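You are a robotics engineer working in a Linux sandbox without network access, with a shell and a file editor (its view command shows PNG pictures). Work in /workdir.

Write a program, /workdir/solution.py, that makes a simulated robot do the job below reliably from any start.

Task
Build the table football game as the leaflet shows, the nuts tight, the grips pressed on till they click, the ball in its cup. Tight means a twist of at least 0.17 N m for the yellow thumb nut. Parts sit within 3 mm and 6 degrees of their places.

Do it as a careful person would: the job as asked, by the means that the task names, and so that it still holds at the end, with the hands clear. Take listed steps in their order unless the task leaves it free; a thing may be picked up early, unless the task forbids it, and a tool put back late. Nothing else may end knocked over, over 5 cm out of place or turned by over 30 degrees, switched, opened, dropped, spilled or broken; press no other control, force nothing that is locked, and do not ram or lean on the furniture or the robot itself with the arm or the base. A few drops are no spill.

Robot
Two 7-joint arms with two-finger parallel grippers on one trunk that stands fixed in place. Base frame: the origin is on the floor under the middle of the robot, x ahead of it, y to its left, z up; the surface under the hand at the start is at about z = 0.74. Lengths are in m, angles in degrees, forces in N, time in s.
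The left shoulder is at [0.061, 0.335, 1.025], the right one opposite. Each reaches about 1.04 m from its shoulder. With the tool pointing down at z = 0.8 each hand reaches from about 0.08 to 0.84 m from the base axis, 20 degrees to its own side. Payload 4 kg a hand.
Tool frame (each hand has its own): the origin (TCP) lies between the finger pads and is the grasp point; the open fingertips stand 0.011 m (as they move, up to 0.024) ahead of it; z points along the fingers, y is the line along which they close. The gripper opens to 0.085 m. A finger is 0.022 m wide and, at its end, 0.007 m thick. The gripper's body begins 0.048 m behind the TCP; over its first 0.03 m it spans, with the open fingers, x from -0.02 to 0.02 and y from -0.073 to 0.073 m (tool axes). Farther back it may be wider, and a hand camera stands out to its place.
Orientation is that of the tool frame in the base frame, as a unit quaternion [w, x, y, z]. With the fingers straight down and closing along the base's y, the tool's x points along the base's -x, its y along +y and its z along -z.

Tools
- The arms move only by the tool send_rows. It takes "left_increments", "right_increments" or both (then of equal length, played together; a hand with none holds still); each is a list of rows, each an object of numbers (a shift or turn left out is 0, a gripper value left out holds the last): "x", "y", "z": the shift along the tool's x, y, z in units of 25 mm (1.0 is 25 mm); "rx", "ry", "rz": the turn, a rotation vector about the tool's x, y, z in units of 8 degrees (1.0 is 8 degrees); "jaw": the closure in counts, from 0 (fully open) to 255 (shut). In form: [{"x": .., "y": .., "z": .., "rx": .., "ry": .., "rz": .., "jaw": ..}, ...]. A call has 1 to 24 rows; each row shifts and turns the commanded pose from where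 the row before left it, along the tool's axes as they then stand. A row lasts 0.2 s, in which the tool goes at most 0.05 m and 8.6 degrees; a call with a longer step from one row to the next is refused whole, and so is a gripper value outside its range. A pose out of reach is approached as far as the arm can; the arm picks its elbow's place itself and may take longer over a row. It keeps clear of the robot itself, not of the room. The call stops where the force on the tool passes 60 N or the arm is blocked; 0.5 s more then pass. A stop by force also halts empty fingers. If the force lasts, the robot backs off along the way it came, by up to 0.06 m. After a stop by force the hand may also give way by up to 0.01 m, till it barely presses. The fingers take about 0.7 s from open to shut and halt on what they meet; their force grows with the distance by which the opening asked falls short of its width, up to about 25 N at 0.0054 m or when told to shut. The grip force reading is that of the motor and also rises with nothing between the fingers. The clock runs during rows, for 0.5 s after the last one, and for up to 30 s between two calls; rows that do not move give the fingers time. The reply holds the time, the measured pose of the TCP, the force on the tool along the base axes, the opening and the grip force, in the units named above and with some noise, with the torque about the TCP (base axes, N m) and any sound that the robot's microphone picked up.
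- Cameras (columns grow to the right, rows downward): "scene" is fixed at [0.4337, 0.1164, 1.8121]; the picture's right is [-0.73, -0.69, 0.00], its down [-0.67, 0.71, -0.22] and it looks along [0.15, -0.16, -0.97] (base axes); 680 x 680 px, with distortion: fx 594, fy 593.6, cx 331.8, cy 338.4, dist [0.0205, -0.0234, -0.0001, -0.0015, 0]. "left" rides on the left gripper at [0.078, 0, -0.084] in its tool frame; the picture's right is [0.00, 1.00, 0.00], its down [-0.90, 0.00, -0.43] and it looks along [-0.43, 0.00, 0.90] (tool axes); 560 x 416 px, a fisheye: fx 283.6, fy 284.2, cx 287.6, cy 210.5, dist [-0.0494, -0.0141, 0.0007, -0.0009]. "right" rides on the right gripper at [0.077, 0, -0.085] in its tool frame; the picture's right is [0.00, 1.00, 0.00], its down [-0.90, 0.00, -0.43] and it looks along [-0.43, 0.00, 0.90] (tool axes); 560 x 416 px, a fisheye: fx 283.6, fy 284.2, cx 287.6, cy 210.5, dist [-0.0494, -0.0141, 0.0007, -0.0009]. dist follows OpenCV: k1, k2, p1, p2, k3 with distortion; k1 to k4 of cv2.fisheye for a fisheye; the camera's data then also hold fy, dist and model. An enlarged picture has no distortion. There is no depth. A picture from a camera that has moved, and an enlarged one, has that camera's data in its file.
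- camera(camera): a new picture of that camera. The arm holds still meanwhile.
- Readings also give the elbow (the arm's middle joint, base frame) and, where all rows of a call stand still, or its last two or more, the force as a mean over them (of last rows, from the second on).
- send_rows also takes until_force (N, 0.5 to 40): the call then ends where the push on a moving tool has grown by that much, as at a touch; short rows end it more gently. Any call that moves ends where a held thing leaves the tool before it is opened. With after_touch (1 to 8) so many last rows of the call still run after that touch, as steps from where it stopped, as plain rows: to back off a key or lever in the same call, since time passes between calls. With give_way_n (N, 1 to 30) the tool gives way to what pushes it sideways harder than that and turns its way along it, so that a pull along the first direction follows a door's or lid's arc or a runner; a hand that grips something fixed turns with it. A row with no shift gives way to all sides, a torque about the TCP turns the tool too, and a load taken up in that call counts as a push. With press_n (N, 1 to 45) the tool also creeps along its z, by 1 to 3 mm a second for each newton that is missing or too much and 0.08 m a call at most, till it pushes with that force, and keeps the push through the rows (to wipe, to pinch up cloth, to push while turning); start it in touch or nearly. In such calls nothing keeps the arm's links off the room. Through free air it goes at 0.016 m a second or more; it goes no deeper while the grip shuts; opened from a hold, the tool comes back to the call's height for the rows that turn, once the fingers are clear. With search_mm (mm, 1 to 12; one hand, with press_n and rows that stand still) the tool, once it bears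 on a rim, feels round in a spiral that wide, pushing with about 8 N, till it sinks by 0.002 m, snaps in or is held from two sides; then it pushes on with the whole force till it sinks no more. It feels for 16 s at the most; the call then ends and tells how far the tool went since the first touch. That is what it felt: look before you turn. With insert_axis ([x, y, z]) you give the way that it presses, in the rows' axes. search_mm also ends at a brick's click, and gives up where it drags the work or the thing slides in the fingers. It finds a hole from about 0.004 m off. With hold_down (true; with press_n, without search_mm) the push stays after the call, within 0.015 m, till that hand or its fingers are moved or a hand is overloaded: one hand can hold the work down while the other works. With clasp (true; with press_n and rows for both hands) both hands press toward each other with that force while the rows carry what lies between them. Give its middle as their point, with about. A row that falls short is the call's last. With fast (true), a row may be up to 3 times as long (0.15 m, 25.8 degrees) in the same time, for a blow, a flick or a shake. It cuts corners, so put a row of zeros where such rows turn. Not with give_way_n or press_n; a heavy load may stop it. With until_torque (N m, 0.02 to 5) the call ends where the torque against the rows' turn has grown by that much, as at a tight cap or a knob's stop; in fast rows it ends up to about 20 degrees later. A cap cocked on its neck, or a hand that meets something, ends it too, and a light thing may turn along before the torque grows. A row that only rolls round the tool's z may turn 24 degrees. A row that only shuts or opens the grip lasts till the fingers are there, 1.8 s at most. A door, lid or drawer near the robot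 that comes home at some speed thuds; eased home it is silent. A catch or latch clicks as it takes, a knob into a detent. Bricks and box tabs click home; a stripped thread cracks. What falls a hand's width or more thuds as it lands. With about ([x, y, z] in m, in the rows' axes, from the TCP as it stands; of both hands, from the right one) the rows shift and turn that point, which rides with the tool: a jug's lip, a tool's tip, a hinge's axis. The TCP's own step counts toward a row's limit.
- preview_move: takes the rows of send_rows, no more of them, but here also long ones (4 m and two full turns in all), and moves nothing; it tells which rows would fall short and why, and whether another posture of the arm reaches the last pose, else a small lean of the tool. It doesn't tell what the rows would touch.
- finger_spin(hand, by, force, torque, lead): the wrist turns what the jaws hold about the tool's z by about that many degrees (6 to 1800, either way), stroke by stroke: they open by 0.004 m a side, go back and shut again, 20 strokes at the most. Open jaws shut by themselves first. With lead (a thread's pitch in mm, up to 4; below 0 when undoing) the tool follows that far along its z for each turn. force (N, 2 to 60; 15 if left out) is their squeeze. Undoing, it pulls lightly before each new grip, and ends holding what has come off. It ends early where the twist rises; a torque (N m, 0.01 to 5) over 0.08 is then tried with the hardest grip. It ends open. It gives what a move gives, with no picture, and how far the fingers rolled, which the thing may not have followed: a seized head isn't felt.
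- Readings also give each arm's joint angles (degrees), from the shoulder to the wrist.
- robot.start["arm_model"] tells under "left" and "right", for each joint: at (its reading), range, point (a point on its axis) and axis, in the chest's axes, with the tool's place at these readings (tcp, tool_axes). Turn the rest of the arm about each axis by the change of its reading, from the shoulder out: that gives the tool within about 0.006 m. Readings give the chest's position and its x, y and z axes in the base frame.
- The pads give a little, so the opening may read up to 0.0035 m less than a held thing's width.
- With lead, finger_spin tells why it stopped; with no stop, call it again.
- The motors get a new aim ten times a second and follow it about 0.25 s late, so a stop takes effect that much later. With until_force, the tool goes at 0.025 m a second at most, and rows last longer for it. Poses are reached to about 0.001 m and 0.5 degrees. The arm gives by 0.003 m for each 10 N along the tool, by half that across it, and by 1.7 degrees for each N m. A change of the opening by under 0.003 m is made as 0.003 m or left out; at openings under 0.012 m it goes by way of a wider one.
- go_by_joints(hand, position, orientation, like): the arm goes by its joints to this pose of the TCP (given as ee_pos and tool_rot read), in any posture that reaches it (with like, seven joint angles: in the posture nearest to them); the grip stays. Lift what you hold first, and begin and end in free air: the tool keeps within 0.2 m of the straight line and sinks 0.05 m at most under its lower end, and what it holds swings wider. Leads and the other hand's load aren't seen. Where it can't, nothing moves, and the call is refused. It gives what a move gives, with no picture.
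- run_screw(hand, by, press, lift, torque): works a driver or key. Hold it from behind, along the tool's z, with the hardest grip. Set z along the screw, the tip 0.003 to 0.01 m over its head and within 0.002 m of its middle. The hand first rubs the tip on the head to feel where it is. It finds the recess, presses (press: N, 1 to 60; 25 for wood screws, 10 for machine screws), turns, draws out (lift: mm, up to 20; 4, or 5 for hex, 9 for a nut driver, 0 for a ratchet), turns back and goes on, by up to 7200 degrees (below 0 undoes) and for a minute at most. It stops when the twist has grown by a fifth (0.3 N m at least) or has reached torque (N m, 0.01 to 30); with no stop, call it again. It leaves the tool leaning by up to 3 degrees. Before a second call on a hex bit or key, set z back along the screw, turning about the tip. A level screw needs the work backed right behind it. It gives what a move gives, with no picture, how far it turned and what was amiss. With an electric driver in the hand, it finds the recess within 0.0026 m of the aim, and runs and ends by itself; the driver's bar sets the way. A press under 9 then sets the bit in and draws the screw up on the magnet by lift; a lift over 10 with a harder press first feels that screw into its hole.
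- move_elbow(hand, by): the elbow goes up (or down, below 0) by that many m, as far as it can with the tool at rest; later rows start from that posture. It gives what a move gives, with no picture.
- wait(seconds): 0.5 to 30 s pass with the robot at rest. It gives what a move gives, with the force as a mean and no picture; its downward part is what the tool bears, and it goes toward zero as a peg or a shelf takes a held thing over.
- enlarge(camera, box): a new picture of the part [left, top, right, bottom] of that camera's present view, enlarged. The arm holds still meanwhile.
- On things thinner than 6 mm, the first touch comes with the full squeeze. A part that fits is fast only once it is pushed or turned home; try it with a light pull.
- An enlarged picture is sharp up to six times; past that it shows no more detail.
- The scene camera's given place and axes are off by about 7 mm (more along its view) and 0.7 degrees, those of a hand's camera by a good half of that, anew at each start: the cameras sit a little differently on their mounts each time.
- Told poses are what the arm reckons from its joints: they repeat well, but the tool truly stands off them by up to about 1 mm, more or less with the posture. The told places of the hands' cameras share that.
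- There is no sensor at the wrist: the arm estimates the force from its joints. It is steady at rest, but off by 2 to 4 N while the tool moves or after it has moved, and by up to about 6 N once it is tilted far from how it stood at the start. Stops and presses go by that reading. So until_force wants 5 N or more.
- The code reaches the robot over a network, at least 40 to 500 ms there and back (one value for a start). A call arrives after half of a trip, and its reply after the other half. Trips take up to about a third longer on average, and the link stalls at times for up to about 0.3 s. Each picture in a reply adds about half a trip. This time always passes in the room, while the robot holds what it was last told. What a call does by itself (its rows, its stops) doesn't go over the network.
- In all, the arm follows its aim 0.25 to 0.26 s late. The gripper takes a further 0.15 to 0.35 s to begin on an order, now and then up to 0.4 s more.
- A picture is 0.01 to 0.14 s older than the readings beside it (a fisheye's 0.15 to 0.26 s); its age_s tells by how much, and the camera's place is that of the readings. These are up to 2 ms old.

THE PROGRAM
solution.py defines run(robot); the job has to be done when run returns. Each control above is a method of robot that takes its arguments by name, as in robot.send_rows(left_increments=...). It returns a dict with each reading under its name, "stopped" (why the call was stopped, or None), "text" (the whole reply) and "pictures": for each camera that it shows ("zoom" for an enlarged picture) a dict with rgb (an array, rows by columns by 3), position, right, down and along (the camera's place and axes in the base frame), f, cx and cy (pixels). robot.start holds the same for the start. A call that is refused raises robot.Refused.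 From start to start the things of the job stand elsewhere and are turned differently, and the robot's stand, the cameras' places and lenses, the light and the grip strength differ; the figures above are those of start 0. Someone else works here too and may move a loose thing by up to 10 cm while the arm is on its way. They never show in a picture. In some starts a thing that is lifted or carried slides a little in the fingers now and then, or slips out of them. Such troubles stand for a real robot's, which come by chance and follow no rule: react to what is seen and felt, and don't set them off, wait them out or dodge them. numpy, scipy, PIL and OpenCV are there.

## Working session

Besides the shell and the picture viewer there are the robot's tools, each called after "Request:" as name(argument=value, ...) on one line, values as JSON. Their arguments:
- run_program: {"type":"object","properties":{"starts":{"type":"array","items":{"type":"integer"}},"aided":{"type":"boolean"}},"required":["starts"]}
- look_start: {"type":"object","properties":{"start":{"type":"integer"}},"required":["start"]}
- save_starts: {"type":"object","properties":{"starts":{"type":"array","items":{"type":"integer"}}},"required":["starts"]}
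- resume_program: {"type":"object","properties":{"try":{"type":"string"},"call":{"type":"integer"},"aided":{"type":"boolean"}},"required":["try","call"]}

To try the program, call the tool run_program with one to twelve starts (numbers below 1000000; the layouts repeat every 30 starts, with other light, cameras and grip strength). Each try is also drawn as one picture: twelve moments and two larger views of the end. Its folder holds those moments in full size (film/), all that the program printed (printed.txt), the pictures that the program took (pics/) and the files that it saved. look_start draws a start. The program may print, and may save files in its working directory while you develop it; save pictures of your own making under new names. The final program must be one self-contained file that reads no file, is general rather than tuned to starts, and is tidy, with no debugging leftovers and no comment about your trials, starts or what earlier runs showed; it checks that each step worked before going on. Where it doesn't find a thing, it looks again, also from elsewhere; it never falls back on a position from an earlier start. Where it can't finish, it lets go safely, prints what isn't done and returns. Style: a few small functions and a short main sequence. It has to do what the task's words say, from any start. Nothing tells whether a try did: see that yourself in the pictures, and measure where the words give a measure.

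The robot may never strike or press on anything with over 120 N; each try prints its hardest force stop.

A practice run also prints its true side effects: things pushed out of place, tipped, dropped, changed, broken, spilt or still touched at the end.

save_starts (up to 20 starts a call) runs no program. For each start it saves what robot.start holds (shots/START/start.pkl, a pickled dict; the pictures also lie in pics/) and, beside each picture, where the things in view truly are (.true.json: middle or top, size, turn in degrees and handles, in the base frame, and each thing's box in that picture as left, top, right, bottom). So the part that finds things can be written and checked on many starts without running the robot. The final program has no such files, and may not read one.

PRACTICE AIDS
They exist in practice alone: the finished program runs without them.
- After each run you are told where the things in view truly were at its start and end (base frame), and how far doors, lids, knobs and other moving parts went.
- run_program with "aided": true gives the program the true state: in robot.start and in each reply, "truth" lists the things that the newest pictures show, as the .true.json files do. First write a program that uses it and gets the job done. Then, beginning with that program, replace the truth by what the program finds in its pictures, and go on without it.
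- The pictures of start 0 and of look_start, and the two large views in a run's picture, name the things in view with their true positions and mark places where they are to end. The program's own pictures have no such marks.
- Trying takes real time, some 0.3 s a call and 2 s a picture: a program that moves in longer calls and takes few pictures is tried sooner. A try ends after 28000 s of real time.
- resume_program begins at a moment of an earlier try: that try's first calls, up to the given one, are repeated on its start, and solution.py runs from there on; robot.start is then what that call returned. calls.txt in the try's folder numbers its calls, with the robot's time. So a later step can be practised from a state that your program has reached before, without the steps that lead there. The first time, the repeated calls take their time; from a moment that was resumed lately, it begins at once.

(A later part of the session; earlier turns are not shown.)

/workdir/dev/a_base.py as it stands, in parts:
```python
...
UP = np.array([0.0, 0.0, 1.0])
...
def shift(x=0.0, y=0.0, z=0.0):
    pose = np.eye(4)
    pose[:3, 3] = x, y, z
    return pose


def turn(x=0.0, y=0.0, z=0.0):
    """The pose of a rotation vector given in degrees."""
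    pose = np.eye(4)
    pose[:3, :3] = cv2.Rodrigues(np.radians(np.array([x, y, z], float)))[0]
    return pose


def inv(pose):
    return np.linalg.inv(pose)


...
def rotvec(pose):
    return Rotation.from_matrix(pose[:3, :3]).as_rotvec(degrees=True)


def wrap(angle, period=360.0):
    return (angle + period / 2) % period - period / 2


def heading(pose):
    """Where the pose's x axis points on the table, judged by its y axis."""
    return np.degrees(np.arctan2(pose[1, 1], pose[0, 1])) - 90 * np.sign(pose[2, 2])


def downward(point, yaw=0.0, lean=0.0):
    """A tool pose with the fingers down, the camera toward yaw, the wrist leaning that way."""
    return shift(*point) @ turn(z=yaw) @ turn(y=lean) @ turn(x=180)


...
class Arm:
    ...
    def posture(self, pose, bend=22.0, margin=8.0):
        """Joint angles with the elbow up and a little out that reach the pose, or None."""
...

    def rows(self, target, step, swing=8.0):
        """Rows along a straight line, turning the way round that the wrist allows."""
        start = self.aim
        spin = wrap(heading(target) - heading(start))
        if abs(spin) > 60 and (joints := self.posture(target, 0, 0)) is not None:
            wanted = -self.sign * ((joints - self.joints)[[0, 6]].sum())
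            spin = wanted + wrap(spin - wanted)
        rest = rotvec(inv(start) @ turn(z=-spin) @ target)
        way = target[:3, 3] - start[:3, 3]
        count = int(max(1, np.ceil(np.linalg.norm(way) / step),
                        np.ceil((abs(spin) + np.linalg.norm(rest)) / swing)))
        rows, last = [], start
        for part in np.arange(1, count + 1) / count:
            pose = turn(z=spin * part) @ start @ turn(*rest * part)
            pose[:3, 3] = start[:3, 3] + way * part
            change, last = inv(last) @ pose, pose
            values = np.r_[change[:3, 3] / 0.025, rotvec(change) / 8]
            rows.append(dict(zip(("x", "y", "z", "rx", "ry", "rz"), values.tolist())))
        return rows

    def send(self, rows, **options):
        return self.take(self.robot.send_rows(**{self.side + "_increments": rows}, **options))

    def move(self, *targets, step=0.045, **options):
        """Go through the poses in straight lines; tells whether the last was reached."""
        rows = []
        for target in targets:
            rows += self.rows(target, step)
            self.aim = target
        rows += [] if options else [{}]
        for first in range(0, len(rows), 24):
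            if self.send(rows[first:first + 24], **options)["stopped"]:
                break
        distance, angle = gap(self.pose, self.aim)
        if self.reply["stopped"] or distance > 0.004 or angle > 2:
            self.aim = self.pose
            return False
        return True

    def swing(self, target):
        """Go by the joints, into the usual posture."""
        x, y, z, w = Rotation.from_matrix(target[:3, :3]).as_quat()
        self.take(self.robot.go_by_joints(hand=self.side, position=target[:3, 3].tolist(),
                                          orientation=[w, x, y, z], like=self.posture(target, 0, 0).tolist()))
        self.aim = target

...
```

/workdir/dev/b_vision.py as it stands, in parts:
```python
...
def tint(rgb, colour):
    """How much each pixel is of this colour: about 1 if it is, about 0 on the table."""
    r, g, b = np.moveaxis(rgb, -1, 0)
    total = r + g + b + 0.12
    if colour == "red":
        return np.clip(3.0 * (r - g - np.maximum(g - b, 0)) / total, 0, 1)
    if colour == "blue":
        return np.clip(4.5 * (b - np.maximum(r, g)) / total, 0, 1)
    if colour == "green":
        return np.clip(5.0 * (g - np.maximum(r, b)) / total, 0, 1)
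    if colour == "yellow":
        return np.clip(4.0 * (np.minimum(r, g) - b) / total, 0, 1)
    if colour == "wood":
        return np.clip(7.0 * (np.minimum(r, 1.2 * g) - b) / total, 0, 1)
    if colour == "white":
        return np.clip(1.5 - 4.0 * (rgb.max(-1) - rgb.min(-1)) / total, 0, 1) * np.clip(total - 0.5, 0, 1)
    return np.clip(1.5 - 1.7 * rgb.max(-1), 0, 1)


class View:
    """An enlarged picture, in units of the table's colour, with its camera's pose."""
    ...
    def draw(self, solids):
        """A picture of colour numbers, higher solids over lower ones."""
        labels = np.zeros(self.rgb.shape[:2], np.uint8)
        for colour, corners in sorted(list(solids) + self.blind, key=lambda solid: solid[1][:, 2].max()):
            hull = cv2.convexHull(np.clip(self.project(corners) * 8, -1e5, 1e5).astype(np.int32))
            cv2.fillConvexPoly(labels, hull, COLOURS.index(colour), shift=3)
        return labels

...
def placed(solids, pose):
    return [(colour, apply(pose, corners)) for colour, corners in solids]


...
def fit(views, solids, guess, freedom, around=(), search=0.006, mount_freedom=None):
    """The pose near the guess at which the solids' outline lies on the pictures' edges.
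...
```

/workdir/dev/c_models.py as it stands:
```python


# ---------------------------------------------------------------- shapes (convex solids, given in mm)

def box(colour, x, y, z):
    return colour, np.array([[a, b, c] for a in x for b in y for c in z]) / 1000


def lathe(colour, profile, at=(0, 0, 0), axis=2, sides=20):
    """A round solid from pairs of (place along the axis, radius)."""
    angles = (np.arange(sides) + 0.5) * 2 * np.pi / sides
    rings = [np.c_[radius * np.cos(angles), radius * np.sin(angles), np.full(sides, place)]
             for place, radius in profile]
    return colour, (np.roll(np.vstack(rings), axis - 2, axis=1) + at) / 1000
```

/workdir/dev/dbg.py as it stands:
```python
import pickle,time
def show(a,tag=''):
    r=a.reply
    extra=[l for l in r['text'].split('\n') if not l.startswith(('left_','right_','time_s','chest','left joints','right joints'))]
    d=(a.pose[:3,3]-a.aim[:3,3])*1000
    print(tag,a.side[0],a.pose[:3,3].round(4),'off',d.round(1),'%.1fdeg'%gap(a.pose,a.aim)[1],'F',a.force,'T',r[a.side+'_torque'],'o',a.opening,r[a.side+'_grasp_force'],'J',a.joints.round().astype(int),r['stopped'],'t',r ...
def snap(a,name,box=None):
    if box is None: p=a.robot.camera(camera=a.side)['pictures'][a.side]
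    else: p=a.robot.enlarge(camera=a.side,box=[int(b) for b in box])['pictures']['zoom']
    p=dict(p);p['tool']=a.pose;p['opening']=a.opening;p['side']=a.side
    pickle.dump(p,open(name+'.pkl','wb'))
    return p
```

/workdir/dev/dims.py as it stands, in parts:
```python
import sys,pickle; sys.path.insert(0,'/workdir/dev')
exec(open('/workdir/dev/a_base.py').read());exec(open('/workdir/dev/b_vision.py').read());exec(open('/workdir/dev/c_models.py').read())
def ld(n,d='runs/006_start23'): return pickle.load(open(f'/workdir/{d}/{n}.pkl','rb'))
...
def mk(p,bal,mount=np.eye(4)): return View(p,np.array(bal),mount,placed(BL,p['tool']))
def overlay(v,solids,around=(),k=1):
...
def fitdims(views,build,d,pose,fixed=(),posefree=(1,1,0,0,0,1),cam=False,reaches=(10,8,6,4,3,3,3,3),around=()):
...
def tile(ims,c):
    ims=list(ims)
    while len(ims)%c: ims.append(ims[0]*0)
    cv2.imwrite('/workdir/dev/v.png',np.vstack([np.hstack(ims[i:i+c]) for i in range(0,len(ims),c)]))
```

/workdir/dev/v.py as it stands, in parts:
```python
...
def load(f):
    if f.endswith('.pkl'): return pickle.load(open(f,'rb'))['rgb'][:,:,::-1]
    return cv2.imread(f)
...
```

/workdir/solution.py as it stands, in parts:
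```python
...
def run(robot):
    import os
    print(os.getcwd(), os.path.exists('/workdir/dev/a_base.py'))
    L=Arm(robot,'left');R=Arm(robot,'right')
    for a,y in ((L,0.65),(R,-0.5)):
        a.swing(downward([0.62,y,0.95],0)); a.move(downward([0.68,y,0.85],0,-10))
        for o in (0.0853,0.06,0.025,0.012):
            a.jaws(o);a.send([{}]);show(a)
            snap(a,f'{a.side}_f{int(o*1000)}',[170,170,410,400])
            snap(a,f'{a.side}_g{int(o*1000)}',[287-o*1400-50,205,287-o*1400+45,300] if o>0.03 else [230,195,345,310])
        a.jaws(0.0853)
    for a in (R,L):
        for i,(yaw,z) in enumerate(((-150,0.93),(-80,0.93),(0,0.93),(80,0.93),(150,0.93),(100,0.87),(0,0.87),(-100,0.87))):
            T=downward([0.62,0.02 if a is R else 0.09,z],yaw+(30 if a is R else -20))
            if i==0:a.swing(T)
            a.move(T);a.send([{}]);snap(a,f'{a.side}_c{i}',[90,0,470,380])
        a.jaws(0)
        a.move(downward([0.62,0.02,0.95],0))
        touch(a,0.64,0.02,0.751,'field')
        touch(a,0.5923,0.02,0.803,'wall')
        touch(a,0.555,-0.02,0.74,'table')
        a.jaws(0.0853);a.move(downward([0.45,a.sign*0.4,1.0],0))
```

```bash
cd /workdir; sed -i "s/    extra=\[l for/    r=dict(r);r['stopped']=r['stopped'] and r['stopped'][:90]\n    extra=[l[:330] for/; s/'right joints'))/'right joints','stopped'))/" dev/dbg.py
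cat >> dev/c_models.py <<'E'


def cabinet_shape():
    solids = [box("wood", (-181, 181), (-92, 92), (0, 11.9)), box("green", (-140, 140), (-80, 80), (12,)),
              lathe("white", [(12.01, 25.9)], sides=32), lathe("green", [(12.02, 23.6)], sides=32),
              box("white", (-1.1, 1.1), (-80, 80), (12.03,)), lathe("dark", [(42, 13.5), (54, 13.5)], (0, -108, 0))]
    for side, colour in ((-1, "red"), (1, "blue")):
        solids += [box("white", (side * 109, side * 140), (-37.3, 37.3), (12.01,)),
                   box(colour, (side * 111.4, side * 138.4), (-35, 35), (12.02,)),
                   box("wood", (-152, 152), (side * 80, side * 92), (12, 64))]
        solids += [box("wood", (side * 140, side * 152), (half * 31.5, half * 92), (12, 64)) for half in (-1, 1)]
    return solids
E
cat > dev/d4.py <<'E'
exec(open('/workdir/dev/dims.py').read())
bal=(205,187,155);D='runs/007_start23'
ims=[]
def pads(d,o):
    g=type('o',(),d);S=[]
    for s in (1,-1):
        y=o*500+g.dy
        S.append(box('dark',(-g.x,g.x),(s*y,s*(y+g.k)),(g.t-37.5,g.t)))
    return S
for side in ('left','right'):
    for sel in (range(8),range(5),(0,2,4),(1,2,3)):
        V=[mk(ld(f'{side}_c{i}',D),bal) for i in sel]
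        p,sh,M=fit(V,cabinet_shape(),shift(0.6762,0.0875,0.74)@turn(z=-87.86),[5,5,0.01,.1,.1,3],search=0.01,mount_freedom=[4,4,4,.5,.5,.5])
        print(side,p[:3,3].round(5),rotvec(p).round(2),round(sh,2),(M[:3,3]*1000).round(2),rotvec(M).round(2))
        if len(sel)==8:M0=M
    for i in range(8):
        v=mk(ld(f'{side}_c{i}',D),bal,M0);p,sh,_=fit([v],cabinet_shape(),shift(0.6762,0.0875,0.74)@turn(z=-87.86),[5,5,1,.1,.1,3]);print('   ',(p[:3,3]*1000).round(2),rotvec(p).round(2),round(sh,2))
    pickle.dump(M0,open(f'dev/mount{side[0].upper()}23.pkl','wb'))
    for n,t in (('g85',9),('g25',24)):
        q=ld(f'{side}_{n}',D);v=View(q,np.array(bal),M0);v.pose=inv(q['tool'])@v.pose
        d=dict(x=11,dy=0,k=6.5,t=t)
        ims.append(overlay(v,pads(d,q['opening'])))
tile([cv2.resize(i,(420,420),interpolation=cv2.INTER_AREA) for i in ims],4)
E
python3 dev/d4.py
```

```text
left [0.67662 0.08776 0.74   ] [ 7.00e-02 -2.00e-02 -8.75e+01] 0.83 [-0.98  1.74 -3.25] [-0.12  0.09  0.02]
left [0.67664 0.08767 0.74   ] [ 1.000e-02 -0.000e+00 -8.753e+01] 0.86 [-1.42  1.49 -3.37] [-0.16  0.16  0.09]
left [0.67661 0.0876  0.74   ] [-1.000e-02  1.000e-02 -8.757e+01] 0.85 [-1.01  1.18 -3.5 ] [-0.2   0.1   0.11]
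left [0.67663 0.0877  0.74   ] [ 1.000e-02 -2.000e-02 -8.753e+01] 0.84 [-1.49  1.62 -3.28] [-0.13  0.16  0.11]
    [676.92  87.41 739.66] [-2.000e-02  0.000e+00 -8.749e+01] 0.89
    [676.56  87.65 740.11] [ 4.000e-02 -1.000e-02 -8.747e+01] 0.85
    [676.44  87.86 740.03] [ 1.000e-02 -1.000e-02 -8.749e+01] 0.8
    [676.76  87.65 739.96] [ 1.000e-02  1.000e-02 -8.749e+01] 0.86
    [676.67  87.63 739.74] [-1.000e-02 -0.000e+00 -8.755e+01] 0.89
    [676.54  87.78 740.21] [ 4.000e-02 -7.000e-02 -8.751e+01] 0.83
    [676.62  88.   740.08] [ 5.000e-02 -2.000e-02 -8.747e+01] 0.81
    [676.69  87.62 739.74] [ 2.000e-02 -1.000e-02 -8.756e+01] 0.88
right [0.67678 0.08781 0.74   ] [ 9.000e-02 -1.000e-02 -8.781e+01] 0.86 [-1.01  2.96  4.4 ] [-0.02  0.1   0.04]
right [0.67677 0.08783 0.74   ] [ 5.00e-02 -2.00e-02 -8.78e+01] 0.85 [-0.77  3.14  4.36] [0.   0.06 0.01]
right [0.67694 0.08772 0.74   ] [ 5.000e-02 -1.000e-02 -8.785e+01] 0.85 [-0.62  2.94  4.34] [-0.02  0.03  0.04]
right [0.67674 0.08778 0.74   ] [ 5.000e-02 -3.000e-02 -8.783e+01] 0.87 [-0.84  3.04  4.27] [-0.04  0.06  0.04]
    [676.88  87.68 740.07] [ 2.000e-02  1.000e-02 -8.785e+01] 0.92
    [676.73  87.83 739.81] [ 2.000e-02  0.000e+00 -8.782e+01] 0.88
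    [676.84  87.72 739.9 ] [ 3.000e-02 -2.000e-02 -8.781e+01] 0.85
    [676.63  87.91 739.9 ] [ 4.000e-02 -1.000e-02 -8.783e+01] 0.88
    [677.14  87.83 739.85] [ 2.000e-02  1.000e-02 -8.785e+01] 0.86
    [676.85  87.63 740.01] [ 5.000e-02  2.000e-02 -8.786e+01] 0.9
    [676.74  88.07 740.04] [ 6.00e-02 -3.00e-02 -8.78e+01] 0.85
    [676.65  87.8  740.14] [ 6.000e-02  2.000e-02 -8.782e+01] 0.85
```

View /workdir/dev/v.png

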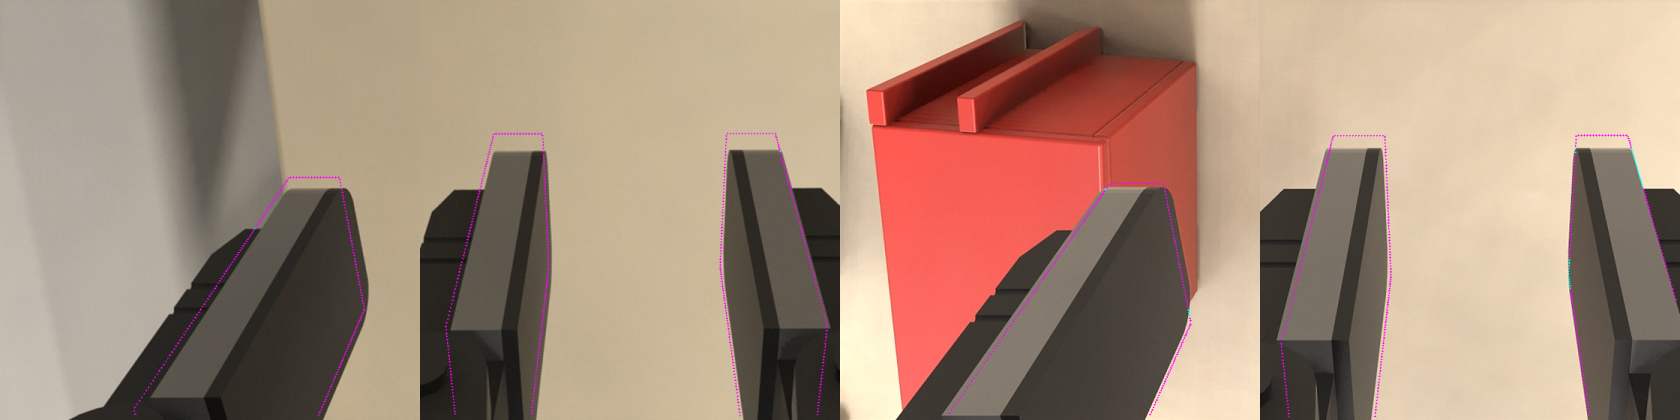

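```bash
cd /workdir; python3 - <<'E'
import re
s=open('dev/b_vision.py').read()
s=s.replace('''    if colour == "white":
        return np.clip(1.5 - 4.0 * (rgb.max(-1) - rgb.min(-1)) / total, 0, 1) * np.clip(total - 0.5, 0, 1)
    return np.clip(1.5 - 1.7 * rgb.max(-1), 0, 1)
''','''    if colour == "white":
        return np.clip(1.5 - 4.0 * (rgb.max(-1) - rgb.min(-1)) / total, 0, 1) * np.clip(total - 0.5, 0, 1)
    return np.clip(0.9 - 1.1 * rgb.max(-1) + np.clip(5.0 * (b - r) / total, -0.3, 0.4), 0, 1)
''')
open('dev/b_vision.py','w').write(s)
E
cat > dev/d5.py <<'E'
exec(open('/workdir/dev/dims.py').read())
bal=(205,187,155);D='runs/007_start23'
ims=[]
def tip(o): return 24.3-57.15*(1-np.sqrt(1-(o/114.3-0.0976)**2))
def pads(d,o,hid=False):
    g=type('o',(),d);S=[];t=tip(o*1000)+g.t
    a=np.radians(np.arange(0,91,15))
    prof=[(s*(g.x-g.r+g.r*np.cos(b)),t-g.r+g.r*np.sin(b)) for b in a for s in (1,-1)]+[(g.x,t-37),(-g.x,t-37)]
    for s in (1,-1):
        y=o*500+g.dy
        if not hid:S.append(('dark',np.array([[x,s*yy,z] for x,z in prof for yy in (y,y+g.k)])/1000))
        else: S.append(box('hidden',(-8,8),(s*(y+7.5),s*(y+20)),(t-40,t-3)));S.append(box('hidden',(-20,20),(s*(y-1),s*(y+30)),(t-70,t-33)))
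    return S
for side in ('left','right'):
    M0=pickle.load(open(f'dev/mount{side[0].upper()}23.pkl','rb'))
    for n in ('f85','f60','f25','f12','g25','g12'):
        q=ld(f'{side}_{n}',D);v=View(q,np.array(bal),M0);v.pose=inv(q['tool'])@v.pose;o=q['opening']
        d=dict(x=11,dy=0,k=7.2,t=0,r=4.5)
        H=pads(d,o,True)
        # hidden solids must be drawn last
        v.draw=(lambda solids,v=v,H=H:np.maximum(View.draw(v,solids),View.draw(v,H)))
        print(side,n,o,end=' ')
        p,_=fitdims([v],lambda d:pads(d,o),d,np.eye(4),fixed=['x','r'] if n[0]=='f' else ['x'],posefree=(1,0,0,0,0,1),reaches=(12,8,6,4,3,3,3))
        if n in('f85','g25'):ims.append(overlay(v,placed(pads(d,o),p)))
tile([cv2.resize(i,(420,420),interpolation=cv2.INTER_AREA) for i in ims],4)
E
python3 dev/d5.py | paste - - | cut -c1-190
```

```text
left f85 0.0853 n 109 med 0.06 dy=0.75(0.28) k=6.90(0.23) t=1.12(0.74)	pose [-0.0018  0.      0.    ] [ 0.    0.   -0.97] mount [0. 0. 0.] [0. 0. 0.]
left f60 0.0605 n 97 med 0.07 dy=0.47(0.23) k=6.98(0.22) t=1.15(0.95)	pose [-0.0019  0.      0.    ] [ 0.    0.   -1.28] mount [0. 0. 0.] [0. 0. 0.]
left f25 0.0245 n 80 med 0.13 dy=0.34(0.11) k=7.35(0.21) t=3.68(1.15)	pose [-0.0032  0.0001  0.    ] [ 0.    0.   -1.68] mount [0. 0. 0.] [0. 0. 0.]
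left f12 0.0122 n 62 med 0.62 dy=0.20(0.08) k=6.20(0.23) t=3.06(1.17)	pose [-0.0023  0.0001  0.    ] [ 0.    0.   -1.82] mount [0. 0. 0.] [0. 0. 0.]
left g25 0.0245 n 215 med 0.25 dy=0.88(0.12) k=7.88(0.08) t=7.34(1.00) r=-0.07(0.23)	pose [-0.0074  0.0003  0.    ] [ 0.    0.   -1.26] mount [0. 0. 0.] [0. 0. 0.]
left g12 0.0122 n 181 med 0.29 dy=0.39(0.06) k=7.44(0.10) t=9.45(1.06) r=6.44(0.79)	pose [-0.0053  0.0003  0.    ] [ 0.    0.   -1.02] mount [0. 0. 0.] [0. 0. 0.]
right f85 0.0853 n 124 med 0.14 dy=2.13(0.26) k=7.67(0.18) t=5.54(0.61)	pose [-0.0037 -0.      0.    ] [0.   0.   0.43] mount [0. 0. 0.] [0. 0. 0.]
right f60 0.0598 n 104 med 0.12 dy=1.97(0.20) k=7.70(0.17) t=6.56(0.76)	pose [-0.0045 -0.      0.    ] [0.   0.   0.61] mount [0. 0. 0.] [0. 0. 0.]
right f25 0.0241 n 87 med 0.22 dy=1.09(0.11) k=7.68(0.17) t=10.50(1.01)	pose [-0.0063 -0.0001  0.    ] [0.  0.  0.7] mount [0. 0. 0.] [0. 0. 0.]
right f12 0.0119 n 67 med 0.26 dy=0.55(0.09) k=7.26(0.17) t=9.93(1.16)	pose [-0.0057 -0.      0.    ] [0.   0.   0.46] mount [0. 0. 0.] [0. 0. 0.]
right g25 0.0241 n 192 med 0.18 dy=2.33(0.08) k=9.01(0.17) t=19.84(0.71) r=-0.10(0.36)	pose [-0.0153 -0.      0.    ] [0.  0.  0.1] mount [0. 0. 0.] [0. 0. 0.]
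right g12 0.0119 n 169 med 0.16 dy=0.99(0.04) k=7.95(0.06) t=14.30(0.71) r=-0.37(0.26)	pose [-0.0107 -0.      0.    ] [0.   0.   0.12] mount [0. 0. 0.] [0. 0. 0.]
```

View /workdir/dev/v.png

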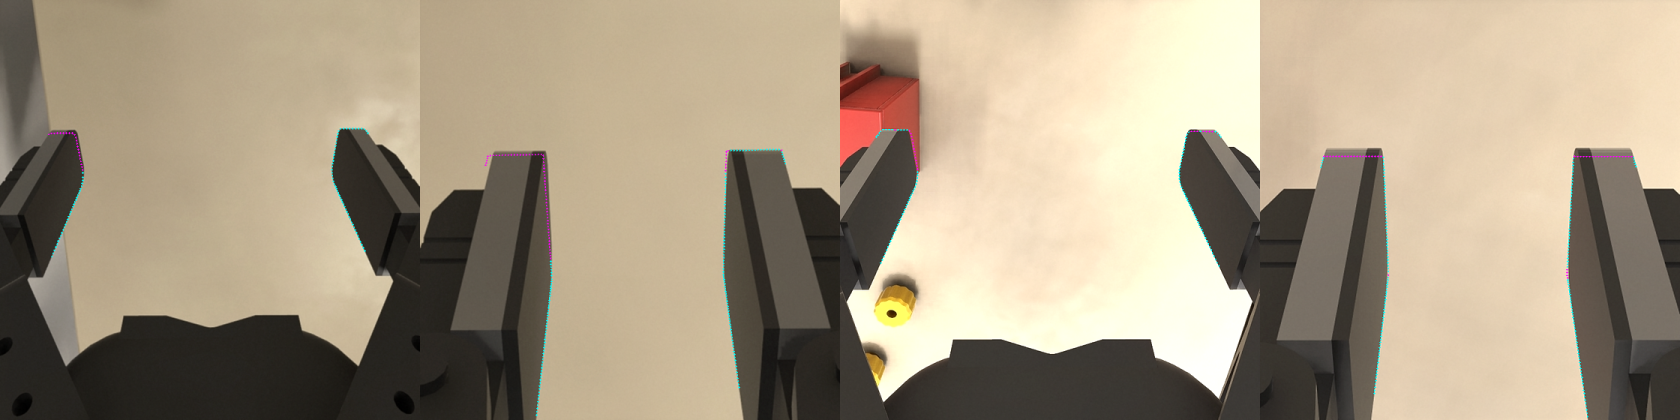

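```bash
cd /workdir
python3 - <<'E'
s=open('/workdir/dev/a_base.py').read()
a=s.index('def heading(pose):');b=s.index('def downward(')
s=s[:a]+'''def slant(pose):
    """The rotation vector that takes the pose's z axis off the vertical."""
    axis = pose[:3, 2] * np.sign(pose[2, 2])
    across = np.cross(UP, axis)
    return across * np.degrees(np.arccos(min(1.0, axis[2]))) / max(np.linalg.norm(across), 1e-9)


def heading(pose):
    """Where the pose's x axis points once it is set upright."""
    upright = turn(*-slant(pose)) @ pose
    return np.degrees(np.arctan2(upright[1, 0], upright[0, 0]))


'''+s[b:]
a=s.index('    def rows(self');b=s.index('    def send(self')
s=s[:a]+'''    def rows(self, target, step, swing=8.0):
        """Rows along a straight line, turning the way round that the wrist allows."""
        start = self.aim
        spin = wrap(heading(target) - heading(start))
        if abs(spin) > 45 and (joints := self.posture(target, 0, 0)) is not None:
            wanted = -self.sign * (joints - self.joints)[[0, 6]].sum()
            spin = wanted + wrap(spin - wanted)
        way, lean = target[:3, 3] - start[:3, 3], slant(target) - slant(start)
        count = int(max(1, np.ceil(np.linalg.norm(way) / step), np.ceil((abs(spin) + np.linalg.norm(lean)) / swing)))
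        rows, last = [], start
        for part in np.arange(1, count + 1) / count:
            pose = turn(*slant(start) + lean * part) @ downward([0, 0, 0], heading(start) + spin * part)
            pose[:3, 3] = start[:3, 3] + way * part
            change, last = inv(last) @ pose, pose
            values = np.r_[change[:3, 3] / 0.025, rotvec(change) / 8]
            rows.append(dict(zip(("x", "y", "z", "rx", "ry", "rz"), values.tolist())))
        return rows

'''+s[b:]
s=s.replace("rows += [] if options else [{}]","rows += [] if options else [{}, {}]")
open('/workdir/dev/a_base.py','w').write(s)
E
cat > dev/e4.py <<'E'
def run(robot):
    L=Arm(robot,'left');R=Arm(robot,'right')
    P={L:[(0.50,0.12,0),(0.50,0.50,0),(0.70,0.42,-20),(0.70,0.15,-20)],R:[(0.50,-0.12,0),(0.50,-0.42,0),(0.70,-0.42,-20),(0.70,-0.15,-20)]}
    L.swing(downward([0.38,0.55,1.02],0))
    for a in (R,L):
        for i,(x,y,lean) in enumerate(P[a]):
            T=downward([x,y,1.0],0,lean)
            if i==0:a.swing(T)
            a.move(T);snap(a,f'{a.side}_s{i}',[90,0,470,380])
        for i,(x,y,yaw) in enumerate(((0.60,0.0,-120),(0.60,0.0,-30),(0.60,0.0,60),(0.62,0.15,120))):
            T=downward([x,y*a.sign+0.03,0.95],-yaw*a.sign)
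            a.move(T);show(a);snap(a,f'{a.side}_c{i}',[90,0,470,380])
        a.move(downward([0.38,a.sign*0.55,1.02],0))
E
cat dev/a_base.py dev/dbg.py dev/e4.py > solution.py
```

```text
(no output)
```

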